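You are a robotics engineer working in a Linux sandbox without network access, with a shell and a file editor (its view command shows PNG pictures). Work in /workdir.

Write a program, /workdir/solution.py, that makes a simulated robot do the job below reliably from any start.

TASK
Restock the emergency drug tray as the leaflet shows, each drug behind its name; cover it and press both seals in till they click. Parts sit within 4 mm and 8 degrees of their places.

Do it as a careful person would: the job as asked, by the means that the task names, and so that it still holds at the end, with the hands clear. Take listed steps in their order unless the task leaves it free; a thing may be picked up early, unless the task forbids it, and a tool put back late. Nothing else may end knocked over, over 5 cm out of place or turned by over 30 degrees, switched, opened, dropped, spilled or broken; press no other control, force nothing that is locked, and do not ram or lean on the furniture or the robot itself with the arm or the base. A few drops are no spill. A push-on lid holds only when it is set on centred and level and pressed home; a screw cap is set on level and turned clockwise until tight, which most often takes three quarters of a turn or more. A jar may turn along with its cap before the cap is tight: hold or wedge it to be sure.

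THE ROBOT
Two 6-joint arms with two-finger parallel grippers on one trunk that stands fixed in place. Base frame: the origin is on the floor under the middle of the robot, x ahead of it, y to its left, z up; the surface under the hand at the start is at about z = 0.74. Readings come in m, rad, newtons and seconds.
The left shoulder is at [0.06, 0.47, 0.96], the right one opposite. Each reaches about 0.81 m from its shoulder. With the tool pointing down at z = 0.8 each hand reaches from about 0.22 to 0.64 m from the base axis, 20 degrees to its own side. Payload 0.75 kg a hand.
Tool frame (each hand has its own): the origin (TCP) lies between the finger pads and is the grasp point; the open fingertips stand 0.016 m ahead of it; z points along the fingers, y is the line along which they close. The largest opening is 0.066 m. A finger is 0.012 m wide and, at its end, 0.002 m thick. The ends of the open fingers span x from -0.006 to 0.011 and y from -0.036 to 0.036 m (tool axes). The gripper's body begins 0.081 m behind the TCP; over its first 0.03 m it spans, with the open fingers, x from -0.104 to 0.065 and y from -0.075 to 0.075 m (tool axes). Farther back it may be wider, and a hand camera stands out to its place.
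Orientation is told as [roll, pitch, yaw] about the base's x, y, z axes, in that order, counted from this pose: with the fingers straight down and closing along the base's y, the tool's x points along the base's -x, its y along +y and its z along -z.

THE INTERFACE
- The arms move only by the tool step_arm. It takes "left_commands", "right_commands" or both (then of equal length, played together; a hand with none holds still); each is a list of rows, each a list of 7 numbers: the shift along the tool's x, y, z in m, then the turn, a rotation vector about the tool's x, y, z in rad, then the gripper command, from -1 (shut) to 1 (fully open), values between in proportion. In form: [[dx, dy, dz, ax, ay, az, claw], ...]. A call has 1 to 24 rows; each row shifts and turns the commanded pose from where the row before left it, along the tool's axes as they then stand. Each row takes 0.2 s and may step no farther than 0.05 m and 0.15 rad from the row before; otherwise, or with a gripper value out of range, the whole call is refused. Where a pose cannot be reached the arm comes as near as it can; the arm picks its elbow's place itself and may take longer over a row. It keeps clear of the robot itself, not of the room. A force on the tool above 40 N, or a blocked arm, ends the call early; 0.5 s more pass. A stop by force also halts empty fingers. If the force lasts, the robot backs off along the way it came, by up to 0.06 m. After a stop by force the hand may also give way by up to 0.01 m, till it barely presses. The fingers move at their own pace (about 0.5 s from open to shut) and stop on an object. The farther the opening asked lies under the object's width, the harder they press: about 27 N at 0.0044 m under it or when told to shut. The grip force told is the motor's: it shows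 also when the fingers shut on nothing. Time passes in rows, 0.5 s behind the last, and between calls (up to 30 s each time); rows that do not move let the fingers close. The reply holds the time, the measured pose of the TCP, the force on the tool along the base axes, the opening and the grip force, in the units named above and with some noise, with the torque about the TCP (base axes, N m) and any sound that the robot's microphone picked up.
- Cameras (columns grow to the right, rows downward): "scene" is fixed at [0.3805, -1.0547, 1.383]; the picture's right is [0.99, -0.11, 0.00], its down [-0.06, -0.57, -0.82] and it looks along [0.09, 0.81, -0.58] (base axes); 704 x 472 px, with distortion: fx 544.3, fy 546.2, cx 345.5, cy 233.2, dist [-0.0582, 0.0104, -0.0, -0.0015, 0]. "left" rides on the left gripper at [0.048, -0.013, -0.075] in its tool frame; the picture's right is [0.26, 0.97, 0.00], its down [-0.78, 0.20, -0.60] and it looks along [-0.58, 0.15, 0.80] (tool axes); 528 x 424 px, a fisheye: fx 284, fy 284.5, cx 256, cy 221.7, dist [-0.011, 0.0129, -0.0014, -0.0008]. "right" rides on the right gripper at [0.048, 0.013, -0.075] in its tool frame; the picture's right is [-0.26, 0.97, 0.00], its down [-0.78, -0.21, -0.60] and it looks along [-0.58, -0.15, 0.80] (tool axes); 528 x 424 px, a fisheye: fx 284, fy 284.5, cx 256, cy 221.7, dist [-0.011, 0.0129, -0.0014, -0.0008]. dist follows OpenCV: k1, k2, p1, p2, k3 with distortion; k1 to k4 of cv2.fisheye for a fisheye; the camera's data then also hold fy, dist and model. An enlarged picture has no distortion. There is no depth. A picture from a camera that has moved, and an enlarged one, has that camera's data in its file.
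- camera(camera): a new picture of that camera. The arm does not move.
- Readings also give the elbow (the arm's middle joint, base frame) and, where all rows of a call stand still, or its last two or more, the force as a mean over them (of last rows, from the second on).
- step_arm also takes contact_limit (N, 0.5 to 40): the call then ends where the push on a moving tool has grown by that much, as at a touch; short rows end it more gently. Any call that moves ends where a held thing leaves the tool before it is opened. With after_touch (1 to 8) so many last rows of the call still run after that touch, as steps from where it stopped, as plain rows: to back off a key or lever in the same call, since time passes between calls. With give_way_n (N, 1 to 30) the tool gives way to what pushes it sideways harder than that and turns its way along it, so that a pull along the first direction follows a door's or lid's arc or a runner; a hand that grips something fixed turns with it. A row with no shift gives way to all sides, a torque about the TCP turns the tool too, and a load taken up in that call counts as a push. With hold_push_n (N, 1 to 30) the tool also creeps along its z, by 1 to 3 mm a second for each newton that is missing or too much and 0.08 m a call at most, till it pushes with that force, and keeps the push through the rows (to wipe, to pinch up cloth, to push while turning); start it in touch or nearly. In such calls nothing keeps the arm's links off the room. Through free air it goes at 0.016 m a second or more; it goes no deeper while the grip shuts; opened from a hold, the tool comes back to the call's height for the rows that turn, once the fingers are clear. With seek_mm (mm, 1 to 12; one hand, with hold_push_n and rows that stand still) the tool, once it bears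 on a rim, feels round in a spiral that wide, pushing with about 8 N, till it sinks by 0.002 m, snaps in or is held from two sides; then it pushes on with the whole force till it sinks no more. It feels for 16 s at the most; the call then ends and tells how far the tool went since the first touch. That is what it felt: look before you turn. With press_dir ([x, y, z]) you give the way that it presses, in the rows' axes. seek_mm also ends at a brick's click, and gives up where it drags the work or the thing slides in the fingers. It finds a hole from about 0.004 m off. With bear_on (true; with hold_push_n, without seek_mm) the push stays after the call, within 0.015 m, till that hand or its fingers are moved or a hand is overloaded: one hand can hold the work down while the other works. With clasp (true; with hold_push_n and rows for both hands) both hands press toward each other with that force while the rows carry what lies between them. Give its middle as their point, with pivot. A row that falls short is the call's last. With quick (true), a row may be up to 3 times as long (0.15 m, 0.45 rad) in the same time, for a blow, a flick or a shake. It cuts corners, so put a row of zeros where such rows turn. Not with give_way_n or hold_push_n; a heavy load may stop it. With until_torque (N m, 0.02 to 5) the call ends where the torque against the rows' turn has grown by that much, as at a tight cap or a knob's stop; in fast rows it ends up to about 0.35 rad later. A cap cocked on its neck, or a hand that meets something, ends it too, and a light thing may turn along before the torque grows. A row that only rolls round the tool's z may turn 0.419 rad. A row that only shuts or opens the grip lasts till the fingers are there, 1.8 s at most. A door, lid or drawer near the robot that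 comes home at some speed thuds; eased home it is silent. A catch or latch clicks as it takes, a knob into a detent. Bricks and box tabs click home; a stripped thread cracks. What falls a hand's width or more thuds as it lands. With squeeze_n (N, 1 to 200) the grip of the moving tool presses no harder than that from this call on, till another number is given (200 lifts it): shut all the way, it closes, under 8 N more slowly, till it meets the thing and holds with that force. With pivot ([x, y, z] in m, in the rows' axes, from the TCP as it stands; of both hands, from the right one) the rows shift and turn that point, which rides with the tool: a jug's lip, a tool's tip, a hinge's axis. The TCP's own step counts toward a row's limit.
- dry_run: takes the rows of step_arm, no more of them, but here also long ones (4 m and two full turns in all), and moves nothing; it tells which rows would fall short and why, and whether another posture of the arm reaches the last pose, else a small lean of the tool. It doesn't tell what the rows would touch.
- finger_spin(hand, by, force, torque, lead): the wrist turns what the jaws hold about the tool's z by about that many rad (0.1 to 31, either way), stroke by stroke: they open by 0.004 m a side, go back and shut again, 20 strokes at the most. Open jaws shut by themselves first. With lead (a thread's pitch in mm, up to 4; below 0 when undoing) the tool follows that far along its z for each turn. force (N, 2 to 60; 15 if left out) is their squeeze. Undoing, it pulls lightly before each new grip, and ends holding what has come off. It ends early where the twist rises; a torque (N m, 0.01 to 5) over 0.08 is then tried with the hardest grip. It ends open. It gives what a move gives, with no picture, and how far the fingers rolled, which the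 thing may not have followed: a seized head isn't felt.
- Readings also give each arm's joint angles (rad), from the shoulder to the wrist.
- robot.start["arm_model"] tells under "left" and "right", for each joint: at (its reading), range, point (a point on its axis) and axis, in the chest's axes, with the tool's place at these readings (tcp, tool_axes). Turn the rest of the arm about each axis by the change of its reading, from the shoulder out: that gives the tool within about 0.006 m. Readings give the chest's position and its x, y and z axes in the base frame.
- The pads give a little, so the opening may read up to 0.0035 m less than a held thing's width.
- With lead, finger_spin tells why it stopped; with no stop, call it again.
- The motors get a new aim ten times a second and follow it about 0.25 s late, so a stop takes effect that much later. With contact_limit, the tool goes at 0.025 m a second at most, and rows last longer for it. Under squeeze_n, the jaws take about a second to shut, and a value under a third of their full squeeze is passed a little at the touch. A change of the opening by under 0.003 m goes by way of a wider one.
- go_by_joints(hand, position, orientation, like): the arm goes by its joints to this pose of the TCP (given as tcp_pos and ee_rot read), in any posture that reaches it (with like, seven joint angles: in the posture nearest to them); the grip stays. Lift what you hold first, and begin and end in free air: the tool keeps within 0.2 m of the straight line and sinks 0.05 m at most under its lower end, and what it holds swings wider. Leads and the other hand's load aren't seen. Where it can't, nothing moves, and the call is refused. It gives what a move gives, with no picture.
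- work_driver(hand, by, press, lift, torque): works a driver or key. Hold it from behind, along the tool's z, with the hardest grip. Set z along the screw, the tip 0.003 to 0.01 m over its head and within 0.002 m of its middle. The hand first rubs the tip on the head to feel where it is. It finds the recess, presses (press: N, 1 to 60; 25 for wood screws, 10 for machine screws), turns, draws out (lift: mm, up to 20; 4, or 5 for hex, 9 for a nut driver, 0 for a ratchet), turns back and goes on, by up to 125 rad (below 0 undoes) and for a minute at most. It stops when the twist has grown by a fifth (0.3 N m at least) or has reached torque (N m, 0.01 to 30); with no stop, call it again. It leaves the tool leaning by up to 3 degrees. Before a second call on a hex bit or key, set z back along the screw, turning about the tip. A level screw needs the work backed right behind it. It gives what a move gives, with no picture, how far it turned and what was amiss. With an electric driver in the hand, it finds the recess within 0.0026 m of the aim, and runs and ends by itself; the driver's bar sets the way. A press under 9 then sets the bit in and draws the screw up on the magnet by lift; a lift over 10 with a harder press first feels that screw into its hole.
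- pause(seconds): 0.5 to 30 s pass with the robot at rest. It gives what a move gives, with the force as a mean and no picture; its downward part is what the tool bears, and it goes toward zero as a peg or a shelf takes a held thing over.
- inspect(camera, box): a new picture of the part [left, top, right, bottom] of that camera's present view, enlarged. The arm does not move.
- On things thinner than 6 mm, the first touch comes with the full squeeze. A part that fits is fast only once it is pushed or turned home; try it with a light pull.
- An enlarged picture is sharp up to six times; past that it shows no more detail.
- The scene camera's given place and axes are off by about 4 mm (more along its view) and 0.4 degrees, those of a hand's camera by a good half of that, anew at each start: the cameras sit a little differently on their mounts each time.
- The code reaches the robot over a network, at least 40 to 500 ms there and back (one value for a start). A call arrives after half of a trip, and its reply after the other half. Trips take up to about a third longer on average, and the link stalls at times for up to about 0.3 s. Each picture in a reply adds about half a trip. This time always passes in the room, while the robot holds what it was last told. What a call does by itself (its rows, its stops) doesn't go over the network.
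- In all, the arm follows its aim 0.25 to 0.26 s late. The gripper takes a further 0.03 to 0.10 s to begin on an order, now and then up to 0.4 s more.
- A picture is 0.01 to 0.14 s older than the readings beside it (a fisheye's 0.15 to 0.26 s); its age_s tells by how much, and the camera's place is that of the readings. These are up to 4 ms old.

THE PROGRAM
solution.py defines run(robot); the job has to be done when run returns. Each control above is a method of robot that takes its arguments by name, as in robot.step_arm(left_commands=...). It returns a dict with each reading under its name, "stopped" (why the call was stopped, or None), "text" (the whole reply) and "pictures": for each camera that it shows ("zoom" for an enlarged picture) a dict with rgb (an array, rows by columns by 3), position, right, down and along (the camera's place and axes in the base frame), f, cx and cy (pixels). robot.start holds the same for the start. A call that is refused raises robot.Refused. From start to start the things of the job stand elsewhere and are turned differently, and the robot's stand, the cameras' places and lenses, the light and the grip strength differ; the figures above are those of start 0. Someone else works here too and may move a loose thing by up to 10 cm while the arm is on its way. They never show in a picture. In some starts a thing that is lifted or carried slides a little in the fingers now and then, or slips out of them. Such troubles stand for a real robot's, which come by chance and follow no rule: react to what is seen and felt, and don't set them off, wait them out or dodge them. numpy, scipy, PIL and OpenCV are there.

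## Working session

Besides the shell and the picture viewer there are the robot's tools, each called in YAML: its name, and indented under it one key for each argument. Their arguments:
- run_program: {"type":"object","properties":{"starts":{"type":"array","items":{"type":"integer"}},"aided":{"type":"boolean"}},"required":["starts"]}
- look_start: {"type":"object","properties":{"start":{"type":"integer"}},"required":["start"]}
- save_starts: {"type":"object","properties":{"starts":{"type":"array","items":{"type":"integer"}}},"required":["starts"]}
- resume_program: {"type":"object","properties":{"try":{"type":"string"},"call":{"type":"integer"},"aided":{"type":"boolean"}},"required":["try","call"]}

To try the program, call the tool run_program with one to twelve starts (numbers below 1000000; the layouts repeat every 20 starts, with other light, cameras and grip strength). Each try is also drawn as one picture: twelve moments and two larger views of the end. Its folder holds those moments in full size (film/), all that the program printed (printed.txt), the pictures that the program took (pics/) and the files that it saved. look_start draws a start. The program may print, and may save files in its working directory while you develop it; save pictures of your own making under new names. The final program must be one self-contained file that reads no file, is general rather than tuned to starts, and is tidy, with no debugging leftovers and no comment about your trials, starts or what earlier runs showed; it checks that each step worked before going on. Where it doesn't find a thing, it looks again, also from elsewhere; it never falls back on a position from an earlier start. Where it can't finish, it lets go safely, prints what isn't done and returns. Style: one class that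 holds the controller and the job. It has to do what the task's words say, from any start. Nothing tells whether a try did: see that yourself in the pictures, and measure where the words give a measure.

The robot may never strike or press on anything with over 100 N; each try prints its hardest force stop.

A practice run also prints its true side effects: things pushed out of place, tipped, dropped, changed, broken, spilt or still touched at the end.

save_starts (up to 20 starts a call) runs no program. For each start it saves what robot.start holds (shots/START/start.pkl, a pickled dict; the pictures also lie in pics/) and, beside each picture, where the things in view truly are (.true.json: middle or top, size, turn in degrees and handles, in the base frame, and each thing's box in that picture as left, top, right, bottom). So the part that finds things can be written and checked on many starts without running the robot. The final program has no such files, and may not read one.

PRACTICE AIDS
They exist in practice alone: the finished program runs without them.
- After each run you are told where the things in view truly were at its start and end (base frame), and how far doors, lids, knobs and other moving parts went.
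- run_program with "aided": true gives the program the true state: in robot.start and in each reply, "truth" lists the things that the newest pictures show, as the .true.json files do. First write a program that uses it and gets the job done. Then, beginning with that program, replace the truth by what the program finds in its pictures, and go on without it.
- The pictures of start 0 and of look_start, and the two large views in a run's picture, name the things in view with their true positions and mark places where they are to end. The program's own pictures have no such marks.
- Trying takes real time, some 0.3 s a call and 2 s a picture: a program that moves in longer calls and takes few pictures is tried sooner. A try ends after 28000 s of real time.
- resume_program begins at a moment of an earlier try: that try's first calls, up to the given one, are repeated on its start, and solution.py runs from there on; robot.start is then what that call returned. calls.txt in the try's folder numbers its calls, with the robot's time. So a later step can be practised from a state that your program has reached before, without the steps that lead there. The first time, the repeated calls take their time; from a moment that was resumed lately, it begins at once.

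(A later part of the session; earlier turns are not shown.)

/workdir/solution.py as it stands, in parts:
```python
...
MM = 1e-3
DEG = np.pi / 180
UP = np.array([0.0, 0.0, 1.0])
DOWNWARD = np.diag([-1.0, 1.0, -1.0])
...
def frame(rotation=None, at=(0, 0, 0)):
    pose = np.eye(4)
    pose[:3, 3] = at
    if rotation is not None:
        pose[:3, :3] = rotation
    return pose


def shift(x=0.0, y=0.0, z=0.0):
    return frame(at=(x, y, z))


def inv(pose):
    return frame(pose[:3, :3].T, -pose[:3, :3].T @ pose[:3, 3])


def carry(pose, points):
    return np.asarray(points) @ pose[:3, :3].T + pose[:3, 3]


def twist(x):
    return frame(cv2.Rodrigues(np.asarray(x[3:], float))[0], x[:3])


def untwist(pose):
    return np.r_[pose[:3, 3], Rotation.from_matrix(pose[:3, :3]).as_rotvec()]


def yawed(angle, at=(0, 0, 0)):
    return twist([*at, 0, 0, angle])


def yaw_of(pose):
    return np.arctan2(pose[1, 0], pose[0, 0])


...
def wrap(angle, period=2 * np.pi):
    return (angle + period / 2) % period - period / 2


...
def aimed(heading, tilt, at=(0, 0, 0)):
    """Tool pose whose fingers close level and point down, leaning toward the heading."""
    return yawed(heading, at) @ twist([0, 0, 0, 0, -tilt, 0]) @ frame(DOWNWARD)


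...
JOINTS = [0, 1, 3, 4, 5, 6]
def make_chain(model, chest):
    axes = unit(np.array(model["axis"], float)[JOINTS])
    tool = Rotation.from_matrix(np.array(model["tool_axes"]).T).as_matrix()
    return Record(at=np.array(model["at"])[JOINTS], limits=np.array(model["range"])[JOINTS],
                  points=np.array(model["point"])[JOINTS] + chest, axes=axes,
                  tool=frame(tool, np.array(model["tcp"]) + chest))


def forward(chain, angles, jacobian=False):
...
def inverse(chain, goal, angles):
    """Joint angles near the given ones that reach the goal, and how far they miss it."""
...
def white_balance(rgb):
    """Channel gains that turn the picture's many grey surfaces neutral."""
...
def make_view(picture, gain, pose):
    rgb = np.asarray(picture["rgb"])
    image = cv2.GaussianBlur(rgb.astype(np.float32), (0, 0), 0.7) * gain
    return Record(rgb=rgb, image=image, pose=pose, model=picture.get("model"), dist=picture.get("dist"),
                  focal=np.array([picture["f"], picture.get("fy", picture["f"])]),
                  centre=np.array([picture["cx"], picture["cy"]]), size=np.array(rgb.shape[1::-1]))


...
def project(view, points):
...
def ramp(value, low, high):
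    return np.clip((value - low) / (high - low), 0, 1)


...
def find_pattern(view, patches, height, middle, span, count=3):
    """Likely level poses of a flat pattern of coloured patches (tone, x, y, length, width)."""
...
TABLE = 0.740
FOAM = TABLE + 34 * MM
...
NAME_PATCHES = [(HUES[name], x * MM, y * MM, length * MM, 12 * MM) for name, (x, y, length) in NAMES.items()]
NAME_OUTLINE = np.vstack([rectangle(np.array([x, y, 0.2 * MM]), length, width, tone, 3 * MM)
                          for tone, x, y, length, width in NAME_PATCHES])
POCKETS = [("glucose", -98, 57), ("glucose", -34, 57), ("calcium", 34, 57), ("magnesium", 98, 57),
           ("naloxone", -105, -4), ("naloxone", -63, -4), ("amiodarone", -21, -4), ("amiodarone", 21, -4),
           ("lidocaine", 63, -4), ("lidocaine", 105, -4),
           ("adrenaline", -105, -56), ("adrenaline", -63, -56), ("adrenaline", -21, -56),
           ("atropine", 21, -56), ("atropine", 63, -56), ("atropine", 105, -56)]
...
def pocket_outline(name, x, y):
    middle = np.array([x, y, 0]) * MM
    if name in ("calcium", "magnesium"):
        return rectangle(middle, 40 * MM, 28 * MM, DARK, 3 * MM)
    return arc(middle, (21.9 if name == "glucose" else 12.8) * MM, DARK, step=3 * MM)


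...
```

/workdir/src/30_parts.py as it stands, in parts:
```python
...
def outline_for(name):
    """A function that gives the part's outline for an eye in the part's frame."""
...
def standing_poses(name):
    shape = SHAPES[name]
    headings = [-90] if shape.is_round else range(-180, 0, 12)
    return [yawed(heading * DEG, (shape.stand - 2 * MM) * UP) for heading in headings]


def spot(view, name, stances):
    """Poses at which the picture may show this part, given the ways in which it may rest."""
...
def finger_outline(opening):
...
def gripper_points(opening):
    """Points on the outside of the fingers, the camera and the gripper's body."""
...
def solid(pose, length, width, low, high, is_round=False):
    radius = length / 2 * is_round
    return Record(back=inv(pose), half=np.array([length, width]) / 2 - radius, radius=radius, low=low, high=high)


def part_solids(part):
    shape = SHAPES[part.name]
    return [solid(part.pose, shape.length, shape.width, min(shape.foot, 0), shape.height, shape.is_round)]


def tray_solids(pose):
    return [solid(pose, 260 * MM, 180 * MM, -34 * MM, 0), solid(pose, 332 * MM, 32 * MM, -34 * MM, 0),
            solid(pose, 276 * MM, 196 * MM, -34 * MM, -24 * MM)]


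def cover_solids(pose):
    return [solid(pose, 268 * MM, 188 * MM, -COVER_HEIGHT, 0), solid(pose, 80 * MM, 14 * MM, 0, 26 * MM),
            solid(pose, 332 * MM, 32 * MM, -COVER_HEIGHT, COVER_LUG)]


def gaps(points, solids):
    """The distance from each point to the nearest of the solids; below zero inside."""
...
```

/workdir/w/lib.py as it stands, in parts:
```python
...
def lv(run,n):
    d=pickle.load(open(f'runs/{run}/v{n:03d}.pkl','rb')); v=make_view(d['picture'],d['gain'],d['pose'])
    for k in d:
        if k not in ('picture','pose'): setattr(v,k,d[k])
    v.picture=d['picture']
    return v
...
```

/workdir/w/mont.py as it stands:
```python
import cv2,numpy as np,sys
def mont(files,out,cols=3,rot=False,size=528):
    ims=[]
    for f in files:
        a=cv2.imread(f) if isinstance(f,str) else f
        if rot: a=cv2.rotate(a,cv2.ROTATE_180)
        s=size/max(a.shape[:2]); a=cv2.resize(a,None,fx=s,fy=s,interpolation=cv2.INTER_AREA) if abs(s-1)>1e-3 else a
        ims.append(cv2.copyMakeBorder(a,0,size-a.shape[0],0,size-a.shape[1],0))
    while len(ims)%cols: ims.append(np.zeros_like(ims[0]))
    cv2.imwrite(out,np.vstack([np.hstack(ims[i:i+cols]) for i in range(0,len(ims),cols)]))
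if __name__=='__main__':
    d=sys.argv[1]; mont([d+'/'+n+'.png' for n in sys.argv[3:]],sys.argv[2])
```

```bash
cd /workdir && cp src/40_ctl.py w/old_ctl.py && cat > src/40_ctl.py <<'E'


# ---------------------------------------------------------------- the robot and its job

CAMERA_AT = np.array([48, 0, -75]) * MM
OPEN = 66 * MM
WRIST = np.array([0, 0, -200]) * MM
REACH = 0.595
PARKED = dict(left=aimed(-0.5, 0.1, [0.30, 0.27, 1.02]), right=aimed(0.0, 0.1, [0.36, -0.50, 1.02]))
# How far a hand's model may be off: joint zeros, the arm's footing and the tool's seat.
MODEL_SPREAD = np.r_[np.array([2, 1, 1, 6, 1.5, 6]) * DEG, [4 * MM] * 3, np.array([0.5, 0.7, 0.3]) * DEG,
                     [1 * MM] * 3, [0.3 * DEG] * 3]
WORK_MIDDLE = np.array([0.45, -0.15, 0.8])
LOOSELY = [50, 50, 50, 9, 9, 17]
# Where to look for loose parts: hand, middle of the view, heading and tilt.
STATIONS = [("left", (0.39, 0.055), -0.8, 0.15), ("left", (0.53, 0.055), -0.5, 0.3), ("left", (0.36, -0.08), -1.1, 0.3),
            ("left", (0.42, 0.21), -0.3, 0.15), ("left", (0.60, 0.18), -0.6, 0.45), ("right", (0.52, -0.09), 0.8, 0.3),
            ("right", (0.36, -0.16), 0.6, 0.1), ("right", (0.48, -0.27), 0.1, 0.15), ("right", (0.36, -0.34), -0.2, 0.1),
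            ("right", (0.62, -0.12), 0.5, 0.5), ("right", (0.40, 0.05), 1.0, 0.35), ("right", (0.52, -0.42), 0.0, 0.2)]


def raised(pose, height):
    return shift(z=height) @ pose


def heading_of(tool):
    return np.arctan2(-tool[0, 1], tool[1, 1])


def around(middle, size):
    return np.asarray(middle) + size * np.array([[x, y, 0] for x in (-1, 0, 1) for y in (-1, 0, 1)])


class Restocker:
    def __init__(self, robot):
        self.robot = robot
        self.state = robot.start
        self.hands = {}
        for side in ("left", "right"):
            chain = make_chain(robot.start["arm_model"][side], np.array(robot.start["chest position"]))
            picture, read = robot.start["pictures"][side], self.read_pose(side)
            mount = inv(read) @ self.given_pose(picture)
            self.hands[side] = Record(
                side=side, chain=chain, angles=chain.at.copy(), command=read, opening=OPEN, parked=False,
                model=np.zeros(18), given_mount=mount, mount=mount, gain=white_balance(picture["rgb"]), lens=picture,
                lag=np.array([[-4, -19, -7, -4, -6, -6], [4, 7, 9, 4, 3, 6]]) * MM, lead=np.zeros(6),
                load=None, hold=None)
        self.left, self.right = self.hands["left"], self.hands["right"]
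        self.tray = self.cover = None
        self.loose, self.stocked, self.sealed = [], {}, set()
        self.ceiling = TABLE + 95 * MM
        self.take(robot.start)

    # ------------------------------------------------------------ readings and the hand's model

    def read_pose(self, side):
        turn = Rotation.from_euler("xyz", self.state[side + "_ee_rot"]).as_matrix()
        return frame(turn @ DOWNWARD, self.state[side + "_tcp_pos"])

    @staticmethod
    def given_pose(picture):
        axes = np.array([picture["right"], picture["down"], picture["along"]]).T
        return frame(Rotation.from_matrix(axes).as_matrix(), picture["position"])

    def take(self, reply):
        self.state = reply
        for hand in self.hands.values():
            rough = np.array(reply[hand.side + "_joint angles"])[JOINTS]
            hand.angles = inverse(hand.chain, self.read_pose(hand.side), rough)[0]
        return reply

    def gap(self, hand):
        return self.state[hand.side + "_opening"]

    @staticmethod
    def footing(model):
        return frame(at=WORK_MIDDLE) @ twist(model[6:12]) @ frame(at=-WORK_MIDDLE)

    def tool(self, hand, angles=None, model=None):
        """Where the fingers truly are."""
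        angles, model = hand.angles if angles is None else angles, hand.model if model is None else model
        return self.footing(model) @ forward(hand.chain, angles + model[:6]) @ twist(model[12:])

    @staticmethod
    def azimuth(hand, place):
        way = place - hand.chain.points[1]
        return np.arctan2(way[1], way[0])

    def angles_for(self, hand, goal):
        """The joint readings at which the fingers truly are at the goal."""
        model, bearing = hand.model, self.azimuth(hand, carry(goal, WRIST))
        wanted = inv(self.footing(model)) @ goal @ inv(twist(model[12:]))
        angles, miss = inverse(hand.chain, wanted, [bearing, 0.3, 1.4, 0, 1.2, wrap(bearing - heading_of(goal))])
        if miss > 10 * MM:
            raise RuntimeError(f"the {hand.side} hand cannot reach {goal[:3, 3].round(2)}")
        return angles - model[:6]

    # ------------------------------------------------------------ moving
    # Friction holds each joint short of its command. hand.lag tells by how much, when the joint turns
    # backward and forward, and every command leads its goal by that much.

    @staticmethod
    def still(hand, count=1):
        return [[0.0] * 6 + [float(np.clip(2 * hand.opening / OPEN - 1, -1, 1))]] * count

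    def rows_to(self, hand, goal, stride=35 * MM):
        way = untwist(inv(hand.command) @ goal)
        count = int(max(1, np.ceil(np.linalg.norm(way[:3]) / stride), np.ceil(np.linalg.norm(way[3:]) / 0.13)))
        hand.command = goal
        return [[*(twist(way * k / count)[:3, :3].T @ way[:3] / count).tolist(), *(way[3:] / count).tolist(),
                 self.still(hand)[0][6]] for k in range(count)]

    def play(self, hand, rows, **options):
        for first in range(0, len(rows), 24):
            reply = self.take(self.robot.step_arm(**{hand.side + "_commands": rows[first:first + 24]}, **options))
            if reply["stopped"]:
                hand.command = forward(hand.chain, hand.angles + hand.lag.mean(0))
                break
        if hand.load and self.gap(hand) < hand.load.held - 6 * MM:
            name, hand.load = hand.load.name, None
            raise RuntimeError(f"the {name} slipped out of the fingers")
        if reply["stopped"] and not options:
            raise RuntimeError(f"the {hand.side} hand was stopped: {reply['stopped']}")
        return reply

    def go(self, hand, *goals, stride=35 * MM, wait=0):
        rows, angles, hand.parked = [], hand.angles, False
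        for goal in goals:
            before, angles = angles, self.angles_for(hand, goal)
            turned = angles - before
            hand.lead = np.where(np.abs(turned) < 2 * MM, hand.lead, np.where(turned > 0, hand.lag[1], hand.lag[0]))
            command = forward(hand.chain, angles + hand.lead)
            if abs(turned[5]) > 2:
                halfway = forward(hand.chain, before + turned / 2)[:3, :3]
                rows += self.rows_to(hand, frame(halfway, (hand.command[:3, 3] + command[:3, 3]) / 2), stride)
            rows += self.rows_to(hand, command, stride)
        self.play(hand, rows + self.still(hand, wait))
        for joint in np.flatnonzero(np.abs(turned) > 0.03):
            hand.lag[int(turned[joint] > 0), joint] += 0.3 * np.clip(angles[joint] - hand.angles[joint], -0.01, 0.01)

    def glide(self, hand, goal, stride=8 * MM):
        """Go on the same way, with the same lead."""
        self.play(hand, self.rows_to(hand, forward(hand.chain, self.angles_for(hand, goal) + hand.lead), stride))

    def home_in(self, hand, goal, point, tolerance):
        """Bring a point of the tool onto its place, with every joint ready to go on straight down.

        The same short approach is repeated, each time corrected by what the one before missed.
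        """
        angles = self.angles_for(hand, goal)
        onward = self.angles_for(hand, raised(goal, -4 * MM)) - angles
        sense = np.where(onward > 0, 1, -1)
        run_up = onward + sense * (np.clip(hand.lag[1] - hand.lag[0], 0, 0.05) + 0.002)
        hand.lead = np.where(sense > 0, hand.lag[1], hand.lag[0])
        for _ in range(6):
            rows = self.rows_to(hand, forward(hand.chain, angles + hand.lead - run_up)) + self.still(hand)
            self.play(hand, rows + self.rows_to(hand, forward(hand.chain, angles + hand.lead), 12 * MM))
            miss = carry(goal, point) - carry(self.tool(hand), point)
            if np.linalg.norm(miss * [1, 1, 0.4]) < tolerance:
                return
            if np.linalg.norm(miss) > 9 * MM:
                raise RuntimeError(f"something is in the {hand.side} hand's way")
            hand.lead = hand.lead + angles - hand.angles

    def grip(self, hand, opening):
        hand.opening = opening
        self.play(hand, self.still(hand))

    def aloft(self, hand, tool):
        """The pose above this one at which the fingers and their load clear everything on the table."""
        lowest = carry(tool, [0, 0, TIP])[2]
        if hand.load:
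            lowest = min(lowest, carry(tool @ hand.hold, hand.load.foot * UP)[2])
        return raised(tool, max(0.0, self.ceiling - lowest))

    def rise(self, hand, wait=0):
        tool = self.tool(hand)
        above = self.aloft(hand, tool)
        if above[2, 3] > tool[2, 3] + 5 * MM:
            self.go(hand, above, stride=20 * MM, wait=wait)

    def travel(self, hand, goal):
        """Go to the pose by way of the free air above, and come to rest there."""
        other = self.left if hand is self.right else self.right
        self.park(other)
        self.rise(hand)
        self.go(hand, self.aloft(hand, goal), wait=2)

    def park(self, hand):
        if not hand.parked:
            self.rise(hand)
            self.go(hand, PARKED[hand.side])
            hand.parked = True

    # ------------------------------------------------------------ looking

    def view_of(self, hand, picture):
        angles = inverse(hand.chain, self.given_pose(picture) @ inv(hand.given_mount), hand.angles)[0]
        view = make_view(picture, hand.gain, self.tool(hand, angles) @ hand.mount)
        view.angles, view.hand, view.tool = angles, hand, self.tool(hand, angles)
        return view

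    def look(self, hand, points=None):
        """A picture of the hand's camera, enlarged to the part that holds the points."""
        if points is None:
            return self.view_of(hand, self.robot.camera(camera=hand.side)["pictures"][hand.side])
        lens = make_view(hand.lens, 1, self.tool(hand) @ hand.mount)
        pixels = np.clip(project(lens, points), [70, 0], lens.size - [70, 60])
        low, high = pixels.min(0) - 12, pixels.max(0) + 12
        half = min(max(45, (high - low).max() / 2), lens.size.min() / 2)
        middle = np.clip((low + high) / 2, half, lens.size - half)
        box = [int(round(value)) for value in (*(middle - half), *(middle + half))]
        return self.view_of(hand, self.robot.inspect(camera=hand.side, box=box)["pictures"]["zoom"])

    def view_from(self, hand, target, heading, tilt, distance=0.26):
        """Move the camera to where it sees the target clear of the fingers."""
        pose = aimed(heading, tilt)
        sight = CAMERA_AT + distance * np.array([-0.24, 0, 0.97])
        self.travel(hand, frame(at=target - carry(pose, sight)) @ pose)

    # ------------------------------------------------------------ learning where the hands truly are

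    def seat_camera(self, hand):
        """Find how the camera sits on the gripper, from the fingers that it sees."""
        picture, outline = hand.lens, finger_outline(self.gap(hand))
        for tilt in (0.4, -0.2, None):
            found = fit(make_view(picture, hand.gain, hand.given_mount), lambda eye: outline, np.eye(4),
                        [2.5] * 3 + [0.25] * 3, (25, 16, 10, 6, 4, 3), about=frame(at=CAMERA_AT))
            if found.share > 0.7:
                hand.mount = inv(found.pose) @ hand.given_mount
                return
            if tilt is not None:
                self.go(hand, PARKED[hand.side] @ twist([0, 0, 0, 0, tilt, 0]), wait=2)
                picture = self.robot.camera(camera=hand.side)["pictures"][hand.side]

    def solve_models(self, sights):
        """Fit both hands' models, and the tray's place, to what the cameras saw of the tray."""
        hands = list(self.hands.values())
        noise = np.array([0.3 * MM] * 3 + [0.1 * DEG] * 3)

        def unpack(x):
            models = {hand.side: x[18 * k:18 * k + 18] * MODEL_SPREAD for k, hand in enumerate(hands)}
            return models, yawed(x[38], [x[36], x[37], FOAM])

        def misses(x):
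            models, tray = unpack(x)
            return [untwist(inv(self.tool(sight.hand, sight.angles, models[sight.hand.side]) @ sight.hand.mount)
                            @ tray @ inv(sight.tray)) / noise for sight in sights]

        start = np.r_[(*(hand.model / MODEL_SPREAD for hand in hands), self.tray[:2, 3], yaw_of(self.tray))]
        best = least_squares(lambda x: np.concatenate([*misses(x), x[:36]]), start, x_scale="jac", max_nfev=15).x
        models, self.tray = unpack(best)
        for hand in hands:
            hand.model = models[hand.side]
        return np.abs(misses(best)).max()

    def calibrate(self):
        """Look at the tray from several sides with each hand; its print serves as the gauge."""
        sights = []

        def add(view):
            tray = self.seek_tray(view)
            if tray is not None:
                sights.append(Record(hand=view.hand, angles=view.angles, tray=inv(view.pose) @ tray))
                return self.solve_models(sights)
            return 0.0

        for hand in self.hands.values():
            self.seat_camera(hand)
        add(self.view_of(self.right, self.right.lens))
        if self.tray is None:
            self.find_tray()
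        for _ in range(3):
            worst = 0.0
            for heading, tilt in ((-0.9, 0.05), (-0.4, 0.5), (0.3, 0.55), (0.8, 0.15)):
                middle = self.tray[:3, 3]
                self.view_from(self.right, middle, self.azimuth(self.right, middle) + heading, tilt, 0.25)
                worst = max(worst, add(self.look(self.right, around(middle, 0.13))))
            for place, heading, tilt in (([0.45, 0.0, 0.95], -1.6, 0.55), ([0.36, -0.02, 0.97], -1.1, 0.45),
                                         ([0.30, -0.08, 0.93], -0.6, 0.5), ([0.42, -0.08, 0.87], -1.2, 0.8)):
                self.travel(self.left, aimed(heading, tilt, place))
                worst = max(worst, add(self.look(self.left, around(self.tray[:3, 3], 0.14))))
            if worst < 8 and all(sum(sight.hand is hand for sight in sights) >= 3 for hand in self.hands.values()):
                return
            sights.clear()
        raise RuntimeError("the views of the tray do not agree")

    # ------------------------------------------------------------ finding things

    def stocked_parts(self):
        return [Record(name=name, pose=self.tray @ pose) for (name, _, _), pose in self.stocked.items()]

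    def load_solids(self, hand):
        if hand.load and hand.load.name in SHAPES:
            return part_solids(Record(name=hand.load.name, pose=self.tool(hand) @ hand.hold))
        return []

    def match_tray(self, view, start, spread, reaches):
        """The tray's pose as this picture shows it, or None."""
        outline = np.vstack([NAME_OUTLINE] + [pocket_outline(*pocket) for pocket in POCKETS if pocket not in self.stocked])
        screens = [body for part in self.stocked_parts() for body in part_solids(part)] + self.load_solids(view.hand)
        found = fit(view, lambda eye: outline, start, spread, reaches, screens=screens, about=frame(
            start[:3, :3], carry(start, np.clip(carry(inv(start), view.tool[:3, 3]), [-0.13, -0.09, 0], [0.13, 0.09, 0]))))
        if found.count < 40 or found.share < 0.55:
            return None
        self.tray = yawed(yaw_of(found.pose), [*found.pose[:2, 3], FOAM])
        return found.pose

    def seek_tray(self, view):
        """Match the tray where it was last seen, or else anywhere in the picture."""
        def starts():
            if self.tray is not None:
                yield self.tray
            yield from find_pattern(view, NAME_PATCHES, FOAM, [0.48, -0.22], 0.34)

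        for start in starts():
            rough = fit(view, lambda eye: NAME_OUTLINE, start, LOOSELY, (20, 14, 9, 6))
            pose = self.match_tray(view, rough.pose, LOOSELY, (6, 4, 3)) if rough.count > 60 else None
            if pose is not None:
                return pose
        return None

    def find_tray(self):
        for x, y, heading in ((0.47, -0.26, 0.1), (0.47, -0.14, 0.7), (0.47, -0.38, -0.3)):
            self.view_from(self.right, np.array([x, y, FOAM]), heading, 0.15, 0.30)
            if self.seek_tray(self.look(self.right)) is not None:
                return
        raise RuntimeError("the tray is not to be seen")

    def standing_in(self, view, name, depth):
        """The parts of this name that the picture shows upright, outside the tray."""
        found = []
        for start in spot(view, name, standing_poses(name)):
            match = fit(view, outline_for(name), start, [4, 4, depth, 0.3, 0.3, 0.01 if SHAPES[name].is_round else 10],
                        (9, 6, 4, 3))
            place = match.pose[:3, 3]
            on_tray = gaps(np.r_[place[:2], TABLE + MM], tray_solids(self.tray)) < 0
            if match.share > 0.68 and match.count > 30 and place[0] < 0.72 and not on_tray \
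                    and all(np.linalg.norm(place - part.pose[:3, 3]) > 15 * MM for part in found):
                found.append(Record(name=name, pose=yawed(yaw_of(match.pose), place), share=match.share))
        return found

    def note(self, parts):
        """Enter parts that were seen in the list of loose ones; gives their entries."""
        entries = []
        for part in parts:
            known = [old for old in self.loose if np.linalg.norm((old.pose - part.pose)[:2, 3]) < 14 * MM]
            if not known:
                self.loose.append(part)
                entries.append(part)
            elif known[0].name == part.name:
                turn = yaw_of(known[0].pose if SHAPES[part.name].is_round else part.pose)
                known[0].pose = yawed(turn, part.pose[:3, 3])
                entries.append(known[0])
        return entries

    def wanted(self):
        return [pocket[0] for pocket in POCKETS if pocket not in self.stocked] + ["seal"] * (2 - len(self.sealed))

    def survey(self):
        """Look over the table until all the parts that are still wanted have been seen."""
        self.loose, wanted = [], self.wanted()
        for side, (x, y), heading, tilt in STATIONS:
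            self.view_from(self.hands[side], np.array([x, y, BOARD + 40 * MM]), heading, tilt, 0.27)
            view = self.look(self.hands[side], around([x, y, BOARD + 40 * MM], 0.1))
            for name in dict.fromkeys(wanted):
                self.note(self.standing_in(view, name, 1))
            if all(sum(part.name == name for part in self.loose) >= wanted.count(name) for name in wanted):
                return

    def match_load(self, hand, view):
        """Find how the load now sits between the fingers."""
        outline_of, pad = hand.load.outline_of, view.tool @ frame(at=PAD)
        spread, best = [3, 0.5, 3, 0.6, 5, 0.6], None
        for x, z, pitch in [(0, 0, 0)] + [(x, z, pitch) for x in (0, -4, 4) for z in (0, 5, 10) for pitch in (0, -12, 12)]:
            start = pad @ twist([x * MM, 0, z * MM, 0, pitch * DEG, 0]) @ inv(pad) @ view.tool @ hand.hold
            found = fit(view, outline_of, start, spread, (16, 10, 6, 4, 3), about=pad)
            if best is None or found.count > best.count:
                best = found
            if best.share > 0.7:
                break
        if best.share < 0.45:
            raise RuntimeError(f"the {hand.load.name} cannot be made out between the fingers")
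        hand.hold = inv(view.tool) @ best.pose

    # ------------------------------------------------------------ choosing how to hold things

    def obstacles(self, near, without=None):
        parts = [part for part in self.loose + self.stocked_parts()
                 if part is not without and np.linalg.norm((part.pose - near)[:2, 3]) < 0.2]
        solids = [body for part in parts for body in part_solids(part)] + [solid(np.eye(4), 9, 9, 0, BOARD)]
        return solids + (cover_solids(self.cover) if self.cover is not None else [])

    def effort(self, hand, tool, points, solids):
        """How awkward a pose of the tool is; endless where it is out of reach or too near something."""
        wrist = carry(tool, WRIST)
        arm = wrist - hand.chain.points[1]
        reach = max(np.linalg.norm(arm), np.linalg.norm(arm + (self.ceiling + 30 * MM - tool[2, 3]) * UP))
        roll = abs(wrap(heading_of(tool) - self.azimuth(hand, wrist)))
        if not 0.22 < reach < REACH or roll > 2.75:
            return np.inf
        room = gaps(carry(tool, points), solids).min()
        return np.inf if room < 2 * MM else (4 * MM / room) ** 2 + 0.1 * roll + ramp(reach, REACH - 0.02, REACH) * 0.3

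    def best_goal(self, hand, hold, width, goals):
        """Of the poses at which a part may be left, the easiest with this hold, and its effort."""
        points, solids = gripper_points(width + 7 * MM), self.obstacles(goals[0][1])
        return min(((extra + self.effort(hand, goal @ inv(hold), points, solids), goal) for extra, goal in goals),
                   key=lambda entry: entry[0])

    def best_hold(self, hand, part, goals, most_tilt=0.62):
        """The easiest hold that takes the part from where it stands to one of the goals, and its effort."""
        shape = SHAPES[part.name]
        points, solids = gripper_points(shape.length + 13 * MM), self.obstacles(part.pose, part) + tray_solids(self.tray)
        turns = np.arange(-180, 180, 10) * DEG if shape.is_round else [0.0]
        options = [(np.inf, None)]
        for tilt in np.arange(0.15, most_tilt, 0.075):
            holds = [inv(aimed(np.pi / 2 + turn, tilt, shape.grip * UP) @ frame(at=-PAD)) for turn in turns]
            costs = [self.effort(hand, part.pose @ inv(hold), points, solids) + 0.1 * turn ** 2 * (part.name != "seal")
                     for hold, turn in zip(holds, turns)]
            if np.isfinite(min(costs)):
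                hold = holds[np.argmin(costs)]
                cost = min(costs) + self.best_goal(hand, hold, shape.length, goals)[0] + 3 * (tilt - 0.27) ** 2
                options.append((cost, hold))
        return min(options, key=lambda entry: entry[0])

    @staticmethod
    def spun(pose, cost_of_turn):
        return [(cost_of_turn * abs(turn), pose @ yawed(turn)) for turn in np.arange(-180, 180, 10) * DEG]

    # ------------------------------------------------------------ handling parts

    def pick(self, hand, part, goals, most_tilt=0.62):
        shape = SHAPES[part.name]
        hand.opening = shape.length + 13 * MM
        cost, hold = self.best_hold(hand, part, goals, most_tilt)
        for _ in range(3):
            if not np.isfinite(cost):
                raise RuntimeError(f"there is no way to take the {part.name}")
            self.travel(hand, part.pose @ inv(hold))
            view, before = self.look(hand, around(carry(part.pose, shape.height * UP), 35 * MM)), part.pose
            if not any(entry is part for entry in self.note(self.standing_in(view, part.name, 2))):
                raise RuntimeError(f"the {part.name} is no longer where it was")
            if np.linalg.norm((part.pose - before)[:2, 3]) < 7 * MM:
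                break
            cost, hold = self.best_hold(hand, part, goals, most_tilt)
        grasp = part.pose @ inv(hold)
        above = self.aloft(hand, grasp)
        self.go(hand, above, raised(grasp, 3 * MM), stride=15 * MM)
        self.home_in(hand, grasp, PAD, 0.8 * MM)
        self.seize(hand, Record(name=part.name, outline_of=outline_for(part.name), foot=shape.foot), part.pose, shape.length)
        self.loose = [other for other in self.loose if other is not part]
        self.go(hand, raised(grasp, 8 * MM - shape.foot), stride=8 * MM)

    def seize(self, hand, load, pose, width):
        self.grip(hand, 0)
        if not -4 * MM < self.gap(hand) - width < 2 * MM:
            self.grip(hand, width + 10 * MM)
            raise RuntimeError(f"the fingers did not close on the {load.name}")
        load.held = self.gap(hand)
        hand.load, hand.hold = load, inv(self.tool(hand)) @ pose
        hand.hold[:3, 3] -= np.array([0, carry(hand.hold, carry(inv(hand.hold), PAD) * UP)[1], 0])

    def release(self, hand):
        held, hand.load = hand.load.held, None
        self.grip(hand, held + 8 * MM)

    def look_at_load(self, hand):
        pose = self.tool(hand) @ hand.hold
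        return self.look(hand, np.vstack([around(carry(pose, hand.load.foot * UP), 40 * MM), carry(self.tool(hand), [[0, 0, -30 * MM]])]))

    def set_down(self, hand, goals):
        """Stand the load on the table."""
        name = hand.load.name
        goal = self.best_goal(hand, hand.hold, hand.load.held, goals)[1]
        self.travel(hand, goal @ inv(hand.hold))
        self.go(hand, raised(goal, 12 * MM) @ inv(hand.hold), stride=20 * MM, wait=2)
        self.match_load(hand, self.look_at_load(hand))
        self.go(hand, raised(goal, -2 * MM) @ inv(hand.hold), stride=5 * MM)
        part = Record(name=name, pose=yawed(yaw_of(goal), [*(self.tool(hand) @ hand.hold)[:2, 3], TABLE]))
        self.release(hand)
        self.loose.append(part)
        self.rise(hand)
        return part

    def free_spots(self):
        """Poses on bare table that both hands reach."""
        places = np.array([[x, y, TABLE] for x in np.arange(0.305, 0.40, 0.01) for y in np.arange(-0.16, -0.08, 0.01)])
        places = places[places[:, 1] < -0.088]
        solids = tray_solids(self.tray) + [body for part in self.loose for body in part_solids(part)]
        room = np.minimum(gaps(places + 5 * MM * UP, solids), 50 * MM) + 0.05 * places[:, 1]
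        return self.spun(yawed(-np.pi / 2, places[room.argmax()]), 0.2)

    def insert(self, hand, goal, entry, depth_of):
        """Lower the load into its hole. goal is its pose in the tray's frame with its foot at the hole's mouth."""
        foot = hand.load.foot * UP
        for attempt in range(4):
            tray = self.sight_tray(hand, goal)
            self.go(hand, raised(tray @ goal, 5 * MM) @ inv(hand.hold), stride=15 * MM, wait=2)
            view = self.look_at_load(hand)
            self.match_load(hand, view)
            tray = self.match_tray(view, tray, [1.5, 1.5, 1, 0.2, 0.2, 0.2], (10, 6, 4, 3))
            if tray is None:
                continue
            mouth = tray @ goal @ inv(hand.hold)
            self.home_in(hand, raised(mouth, 2.5 * MM), carry(hand.hold, foot), 0.25 * MM)
            self.glide(hand, raised(mouth, -entry))
            if mouth[2, 3] - self.tool(hand)[2, 3] > entry / 2:
                self.glide(hand, raised(mouth, -depth_of(hand.hold)))
                return mouth[2, 3] - self.tool(hand)[2, 3]
        raise RuntimeError(f"the {hand.load.name} does not go into its place")

    def sight_tray(self, hand, goal):
        """Hover high over the goal and find the tray from there."""
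        for _ in range(3):
            before = self.tray
            self.travel(hand, before @ goal @ inv(hand.hold))
            view = self.look(hand, around((before @ goal)[:3, 3], 75 * MM))
            tray = self.match_tray(view, before, [4, 4, 2, 0.5, 0.5, 1.5], (16, 10, 6, 4, 3))
            if tray is not None:
                return tray
            self.find_tray()
        raise RuntimeError("the tray is not to be seen")

    def stock(self, pocket):
        name, x, y = pocket
        shape, slot = SHAPES[name], shift(x * MM, y * MM, -28 * MM)
        goals = self.spun(self.tray @ slot, 0.15) if shape.is_round else [(0.0, self.tray @ slot)]
        parts = [part for part in self.loose if part.name == name]
        if not parts:
            raise RuntimeError(f"no {name} is to be seen")
        costs = [self.best_hold(self.right, part, goals)[0] for part in parts]
        part = parts[np.argmin(costs)]
        if not np.isfinite(min(costs)):
            spots = self.free_spots()
            self.pick(self.left, min(parts, key=lambda part: self.best_hold(self.left, part, spots, 0.7)[0]), spots, 0.7)
            part = self.set_down(self.left, spots)
        hand = self.right
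        self.pick(hand, part, goals)
        goal = inv(self.tray) @ self.best_goal(hand, hand.hold, shape.length, goals)[1]

        def depth_of(hold):
            tips = carry(inv(hold), [[x * MM, 0, TIP] for x in (-1.2, 8.7)])
            return min(28 * MM, tips[:, 2].min() - 1.5 * MM)

        self.insert(hand, raised(goal, 28 * MM), 6 * MM, depth_of)
        self.release(hand)
        self.stocked[pocket] = goal
        self.rise(hand)
E
cat > w/dev.py <<'E'


import pickle, time, functools, traceback
np.set_printoptions(linewidth=220, suppress=True, precision=2)
_fit = fit
FITS = []
def fit(view, outline_of, start, spread, reaches=(8, 4, 3), about=None, screens=()):
    f = _fit(view, outline_of, start, spread, reaches, about, screens); FITS.append(f); return f
def mm(p): return (np.asarray(p)*1e3).round(1)
def tw(a, b): e = untwist(inv(a) @ b); return f"{mm(e[:3])} {(e[3:]/DEG).round(1)}"
class Dev(Restocker):
    n = 0; calls = 0; log = []; T0 = time.time()
    def say(self, *a): print(f"[{self.calls:3d} t{self.state['t']:.0f} v{self.n}]", *a, flush=True)
    def view_of(self, hand, picture):
        v = super().view_of(hand, picture); self.n += 1; self.calls += picture is not hand.lens
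        p = dict(picture); p['rgb'] = cv2.imencode('.png', np.asarray(p['rgb']))[1]
        pickle.dump(dict(picture=p, pose=v.pose, gain=hand.gain, side=hand.side, tool=v.tool, angles=v.angles, hold=hand.hold if hand.load else None, load=hand.load and hand.load.name,
                         opening=self.state[hand.side + '_opening'], tray=self.tray, cover=self.cover, stocked=dict(self.stocked), loose=[(q.name, q.pose) for q in self.loose]), open(f'v{self.n:03d}.pkl', 'wb'))
        return v
    def take(self, reply):
        r = super().take(reply); self.calls += reply is not self.robot.start
        self.log.append(dict({k: v for k, v in reply.items() if k not in ('pictures', 'truth')}, call=self.calls,
            **{s: dict(q=h.angles.copy(), cmd=h.command.copy(), tool=self.tool(h), lag=h.lag.copy(), lead=h.lead.copy()) for s, h in self.hands.items()}))
        extra = [l for l in reply.get('text', '').split('\n') if l and not l.startswith(('t:', 'left', 'right', 'chest'))]
        if reply.get('stopped') or extra: self.say('NOTE', reply.get('stopped'), extra)
        return r
    def done(self):
        pickle.dump(self.log, open('log.pkl', 'wb')); self.say('real', round(time.time()-self.T0), 'cpu', round(time.process_time()))
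    def solve_models(self, sights):
        r = super().solve_models(sights); self.say('sight', sights[-1].hand.side, FITS[-1].count, round(FITS[-1].share, 2), 'res', round(r, 1)); return r
    def calibrate(self):
        super().calibrate()
        for h in self.hands.values(): self.say(h.side, h.model[:6]/DEG, mm(h.model[6:9]), h.model[9:12]/DEG, mm(h.model[12:15]), h.model[15:]/DEG, 'seat', tw(np.eye(4), h.given_mount @ inv(h.mount)))
        self.say('tray', mm(self.tray[:3, 3]), round(yaw_of(self.tray)/DEG, 1))
    def survey(self):
        super().survey(); self.say('survey', ' '.join(f"{p.name[:4]}{(p.pose[:3,3]*1e3).round().astype(int).tolist()}" for p in self.loose))
    def home_in(self, hand, goal, point, tolerance):
        c = len(self.log)
        try: super().home_in(hand, goal, point, tolerance)
        finally: self.say('  home', *[mm(carry(l[hand.side]['tool'], point) - carry(goal, point)) for l in self.log[c:]])
    def glide(self, hand, goal, *a, **k):
        super().glide(hand, goal, *a, **k); p = carry(hand.hold, hand.load.foot*UP) if hand.load else PAD
        self.say('  glide', mm(carry(self.tool(hand), p) - carry(goal, p)), 'F', self.state[hand.side+'_contact_force'])
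    def match_load(self, hand, view):
        h = hand.hold; n = len(FITS)
        try: super().match_load(hand, view)
        finally: f = max(FITS[n:], key=lambda f: f.count); self.say('  load', len(FITS)-n, f.count, round(f.share, 2), tw(h, hand.hold))
    def match_tray(self, view, start, spread, reaches):
        r = super().match_tray(view, start, spread, reaches); f = FITS[-1]
        if spread is not LOOSELY: self.say('  tray', f.count, round(f.share, 2), tw(start, f.pose))
        return r
    def seize(self, hand, load, pose, width):
        t = self.tool(hand); super().seize(hand, load, pose, width)
        self.say('seize', hand.side, load.name, mm(pose[:3, 3]), 'tilt', round(np.arccos(-t[2, 2]), 2), 'head', round(heading_of(t), 2), 'gap', mm(self.gap(hand)), 'moved', mm((self.tool(hand)-t)[:3, 3]))
    def insert(self, hand, goal, *a):
        r = super().insert(hand, goal, *a); self.say('inserted', mm(r), 'head', round(heading_of(self.tool(hand)), 2)); return r
E
sed -i "s/d=pickle.load(open(f'runs\/{run}\/v{n:03d}.pkl','rb')); v=/d=pickle.load(open(f'runs\/{run}\/v{n:03d}.pkl','rb'))\n    if d['picture']['rgb'].ndim<3: d['picture']['rgb']=cv2.imdecode(d['picture']['rgb'],1)\n    v=/" w/lib.py
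cat > w/exp.py <<'E'
def run(robot):
    d = Dev(robot)
    try:
        d.calibrate(); d.survey()
        for pocket in POCKETS[:6]:
            try: d.stock(pocket)
            except RuntimeError as e:
                d.say('FAIL', e)
                for h in d.hands.values():
                    if h.load: return
                d.survey()
        d.view_from(d.right, d.tray[:3, 3], 0, 0.2); d.look(d.right, around(d.tray[:3, 3], 0.12))
    except Exception: traceback.print_exc(file=__import__('sys').stdout)
    finally: d.done()
E
cat > mk.sh <<'E'
cat src/[1-9]*.py w/dev.py w/${1:-exp}.py > solution.py && python3 -m py_compile solution.py
E
sh mk.sh
```

```text
(no output)
```

run_program:
  starts: [0]

```text
start 0: the program ran to its end; ended at 18 s after 10 calls; force stops 0; side effects: none; picture: runs/007_start0/film.png
truly, at the start (base frame, m): emergency drug tray middle [0.503, -0.254, 0.757], turned -98.0 degrees; adrenaline vial middle [0.383, -0.026, 0.772], turned -115.0 degrees; adrenaline vial middle [0.328, 0.028, 0.772], turned -78.0 degrees; adrenaline vial middle [0.438, 0.082, 0.772], turned -91.0 degrees; atropine vial middle [0.383, 0.136, 0.772], turned -104.0 degrees; atropine vial middle [0.438, -0.026, 0.772], turned -67.0 degrees; atropine vial middle [0.328, 0.136, 0.772], turned -80.0 degrees; naloxone vial middle [0.383, 0.082, 0.772], turned -93.0 degrees; naloxone vial middle [0.438, 0.028, 0.772], turned -106.0 degrees; amiodarone vial middle [0.328, -0.026, 0.772], turned -69.0 degrees; amiodarone vial middle [0.438, 0.136, 0.772], turned -82.0 degrees; lidocaine vial middle [0.328, 0.082, 0.772], turned -95.0 degrees; lidocaine vial middle [0.383, 0.028, 0.772], turned -108.0 degrees; glucose vial middle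 [0.503, 0.127, 0.782], turned -98.0 degrees; calcium carton middle [0.573, 0.125, 0.779], turned -85.0 degrees; glucose vial middle [0.503, 0.052, 0.782], turned -78.0 degrees
truly, at the end (base frame, m): emergency drug tray middle [0.503, -0.254, 0.757], turned -98.0 degrees; adrenaline vial middle [0.383, -0.026, 0.772], turned -115.0 degrees; adrenaline vial middle [0.328, 0.028, 0.772], turned -78.0 degrees; adrenaline vial middle [0.438, 0.082, 0.772], turned -91.0 degrees; atropine vial middle [0.383, 0.136, 0.772], turned -104.0 degrees; atropine vial middle [0.438, -0.026, 0.772], turned -67.0 degrees; atropine vial middle [0.328, 0.136, 0.772], turned -80.0 degrees; naloxone vial middle [0.383, 0.082, 0.772], turned -93.0 degrees; naloxone vial middle [0.438, 0.028, 0.772], turned -106.0 degrees; amiodarone vial middle [0.328, -0.026, 0.772], turned -69.0 degrees; amiodarone vial middle [0.438, 0.136, 0.772], turned -82.0 degrees; lidocaine vial middle [0.328, 0.082, 0.772], turned -95.0 degrees; lidocaine vial middle [0.383, 0.028, 0.772], turned -108.0 degrees; glucose vial middle [0.503, 0.127, 0.782], turned -98.0 degrees; calcium carton middle [0.573, 0.125, 0.779], turned -85.0 degrees; glucose vial middle [0.503, 0.052, 0.782], turned -78.0 degrees
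[  0 t0 v1] sight right 861 0.91 res 0.0
[  3 t6 v2] sight right 930 0.97 res 0.5
[  5 t9 v3] sight right 916 0.95 res 0.7
[  7 t11 v4] sight right 924 0.96 res 0.9
[  9 t14 v5] sight right 865 0.96 res 1.1
Traceback (most recent call last):
  File "solution.py", line 1182, in run
    d.calibrate(); d.survey()
    ~~~~~~~~~~~^^
  File "solution.py", line 1154, in calibrate
    super().calibrate()
    ~~~~~~~~~~~~~~~~~^^
  File "solution.py", line 854, in calibrate
    self.travel(self.left, aimed(heading, tilt, place))
    ~~~~~~~~~~~^^^^^^^^^^^^^^^^^^^^^^^^^^^^^^^^^^^^^^^^
  File "solution.py", line 760, in travel
    self.go(hand, self.aloft(hand, goal), wait=2)
    ~~~~~~~^^^^^^^^^^^^^^^^^^^^^^^^^^^^^^^^^^^^^^
  File "solution.py", line 702, in go
    before, angles = angles, self.angles_for(hand, goal)
                             ~~~~~~~~~~~~~~~^^^^^^^^^^^^
  File "solution.py", line 668, in angles_for
    raise RuntimeError(f"the {hand.side} hand cannot reach {goal[:3, 3].round(2)}")
RuntimeError: the left hand cannot reach [0.45 0.   0.95]
[ 10 t18 v5] real 24 cpu 6
```

```bash
cd /workdir && python3 - <<'E'
s=open('src/40_ctl.py').read()
s=s.replace('''        angles, miss = inverse(hand.chain, wanted, [bearing, 0.3, 1.4, 0, 1.2, wrap(bearing - heading_of(goal))])
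''','''        sign = np.sign(hand.chain.axes[0][2])
        angles, miss = inverse(hand.chain, wanted, [sign * bearing, 0.3, 1.4, 0, 1.2, sign * wrap(bearing - heading_of(goal))])
''')
open('src/40_ctl.py','w').write(s)
E
sh mk.sh; wc -l src/* solution.py
```

```text
   105 src/10_geom.py
   311 src/20_vision.py
   157 src/30_parts.py
   550 src/40_ctl.py
  1193 solution.py
  2316 total
```

run_program:
  starts: [0]

```text
start 0: the program ran to its end; ended at 402 s after 268 calls; force stops 0; side effects: none; picture: runs/008_start0/film.png
truly, at the start (base frame, m): emergency drug tray middle [0.503, -0.254, 0.757], turned -98.0 degrees; adrenaline vial middle [0.383, -0.026, 0.772], turned -115.0 degrees; adrenaline vial middle [0.328, 0.028, 0.772], turned -78.0 degrees; adrenaline vial middle [0.438, 0.082, 0.772], turned -91.0 degrees; atropine vial middle [0.383, 0.136, 0.772], turned -104.0 degrees; atropine vial middle [0.438, -0.026, 0.772], turned -67.0 degrees; atropine vial middle [0.328, 0.136, 0.772], turned -80.0 degrees; naloxone vial middle [0.383, 0.082, 0.772], turned -93.0 degrees; naloxone vial middle [0.438, 0.028, 0.772], turned -106.0 degrees; amiodarone vial middle [0.328, -0.026, 0.772], turned -69.0 degrees; amiodarone vial middle [0.438, 0.136, 0.772], turned -82.0 degrees; lidocaine vial middle [0.328, 0.082, 0.772], turned -95.0 degrees; lidocaine vial middle [0.383, 0.028, 0.772], turned -108.0 degrees; glucose vial middle [0.503, 0.127, 0.782], turned -98.0 degrees; calcium carton middle [0.573, 0.125, 0.779], turned -85.0 degrees; glucose vial middle [0.503, 0.052, 0.782], turned -78.0 degrees
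truly, at the end (base frame, m): emergency drug tray middle [0.503, -0.254, 0.757], turned -98.0 degrees; adrenaline vial middle [0.379, -0.032, 0.772], turned -115.0 degrees; adrenaline vial middle [0.324, 0.022, 0.772], turned -78.0 degrees; adrenaline vial middle [0.433, 0.076, 0.772], turned -91.0 degrees; atropine vial middle [0.379, 0.13, 0.772], turned -104.0 degrees; atropine vial middle [0.434, -0.032, 0.772], turned -67.0 degrees; atropine vial middle [0.324, 0.13, 0.772], turned -80.0 degrees; naloxone vial middle [0.509, -0.19, 0.78], turned -130.0 degrees; naloxone vial middle [0.514, -0.148, 0.78], turned -112.0 degrees; amiodarone vial middle [0.324, -0.032, 0.772], turned -69.0 degrees; amiodarone vial middle [0.433, 0.13, 0.772], turned -82.0 degrees; lidocaine vial middle [0.324, 0.076, 0.772], turned -95.0 degrees; lidocaine vial middle [0.379, 0.022, 0.772], turned -108.0 degrees; glucose vial middle [0.566, -0.228, 0.79], turned -100.0 degrees; calcium carton middle [0.556, -0.295, 0.787], turned -98.0 degrees; glucose vial middle [0.574, -0.163, 0.79], turned -85.0 degrees
0.1  1.3 -0.2] [ 0.9 -0.1 -0.3]
[185 t287 v36]   home [1.1 1.9 1.2] [0.3 0.9 1.6] [-0.4 -1.  -2.8] [-0.7 -2.3 -1.1] [0.9 0.5 1.7] [1.6 0.7 1.6]
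[186 t289 v36] seize right magnesium [309.  -88.4 740.5] tilt 0.23 head -0.17 gap 36.8 moved [-0.5 -0.6 -0.7]
[190 t295 v37]   tray 131 1.0 [0.3 0.1 0.1] [-0.1 -0.1 -0. ]
[192 t297 v38]   load 1 72 0.97 [-0.4 -1.  -0.6] [-1.   0.2  0.2]
[192 t297 v38]   tray 104 1.0 [ 0.1 -0.2 -0.1] [ 0. -0.  0.]
[198 t306 v38]   home [-0.1  0.8  1.1] [-3.2 -0.8 -2.2] [2.4 0.9 1.8] [-1.9  0.6 -0.4] [1.6 1.8 0.9] [ 0.7 -0.7  1.3]
[199 t307 v38]   glide [3.  0.5 5.6] F [-1.7, -1.0, 9.1]
[202 t310 v39]   tray 137 1.0 [-0.   0.2  0.3] [-0.1 -0.1 -0. ]
[204 t312 v40]   load 1 75 0.99 [-0.1  0.1  0. ] [0.1 0.1 0.1]
[204 t312 v40]   tray 107 0.99 [ 0.3 -1.1 -1.8] [-0.1 -0.1  0. ]
[210 t321 v40]   home [1.6 1.8 0.5] [-1.4  0.7  0.3] [-0.8 -0.5  0.4] [ 0.9 -0.1 -0.6] [-0.3 -0.3 -0. ] [-0.3 -0.2  1.4]
[211 t322 v40]   glide [-1.   0.2 -1.2] F [-1.8, -0.9, 1.8]
[212 t323 v40]   glide [2.3 2.  9.1] F [-4.7, -1.6, 14.3]
[212 t323 v40] inserted 18.9 head -0.14
[223 t340 v41]   home [-0.9  1.9 -1.4] [ 0.6 -2.   0.2] [ 0.7 -1.5  1.6] [ 1.5 -0.2  0.7] [-0.5 -3.4 -6.4] [1.7 1.4 1.3]
[224 t341 v41] seize right naloxone [432.4  29.2 746.2] tilt 0.38 head 0.17 gap 22.1 moved [-0.6 -0.4 -1.2]
[228 t346 v42]   tray 383 1.0 [-0.9  0.6 -0.1] [-0.1  0.  -0. ]
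[230 t348 v43]   load 1 74 0.87 [-0.2 -0.5 -0.2] [ 0.5  0.3 -0. ]
[230 t348 v43]   tray 249 0.99 [-0.2 -0.1 -0.2] [-0.   0.   0.1]
[236 t357 v43]   home [0.8 2.2 2.5] [0.3 0.6 0.1] [ 0.8  0.1 -0.6] [-0.5 -1.   0.7] [ 0.4 -0.6  0.5] [ 0.  -0.3 -1.2]
[237 t358 v43]   glide [-0.3  0.3  1.1] F [1.0, 0.8, 2.9]
[238 t359 v43]   glide [0.2 1.4 5.7] F [-3.0, -1.5, 11.8]
[238 t359 v43] inserted 20.3 head 0.04
[249 t377 v44]   home [ 3.2 -1.3 -1.1] [ 1.  -0.6 -0.2] [0.4 1.4 3. ] [-0.2 -0.  -3.1] [-1.8 -1.  -3.3] [0.3 0.9 1. ]
[250 t378 v44] seize right naloxone [374.3  79.8 747.1] tilt 0.38 head 1.4 gap 22.7 moved [ 0.1 -0.2 -0.2]
[254 t383 v45]   tray 290 0.99 [0.3 0.1 0.1] [-0.   0.1 -0. ]
[256 t386 v46]   load 1 73 0.85 [-0.5 -0.2 -1. ] [0.3 2.  0. ]
[256 t386 v46]   tray 239 1.0 [-0.3 -0.6 -0.5] [-0.1  0.1  0.1]
[262 t396 v46]   home [ 0.1 -1.8 -0.1] [-1.9  0.2 -0.6] [1.5 1.1 1.7] [-1.5  0.6 -1.7] [0.6 0.6 0.4] [-0.5  0.3  1.1]
[263 t397 v46]   glide [1.  0.4 0.5] F [0.5, 0.6, 2.5]
[264 t398 v46]   glide [1.5 0.5 7.2] F [-4.3, -2.1, 13.8]
[264 t398 v46] inserted 20.4 head 0.74
[268 t402 v47] real 595 cpu 37
```

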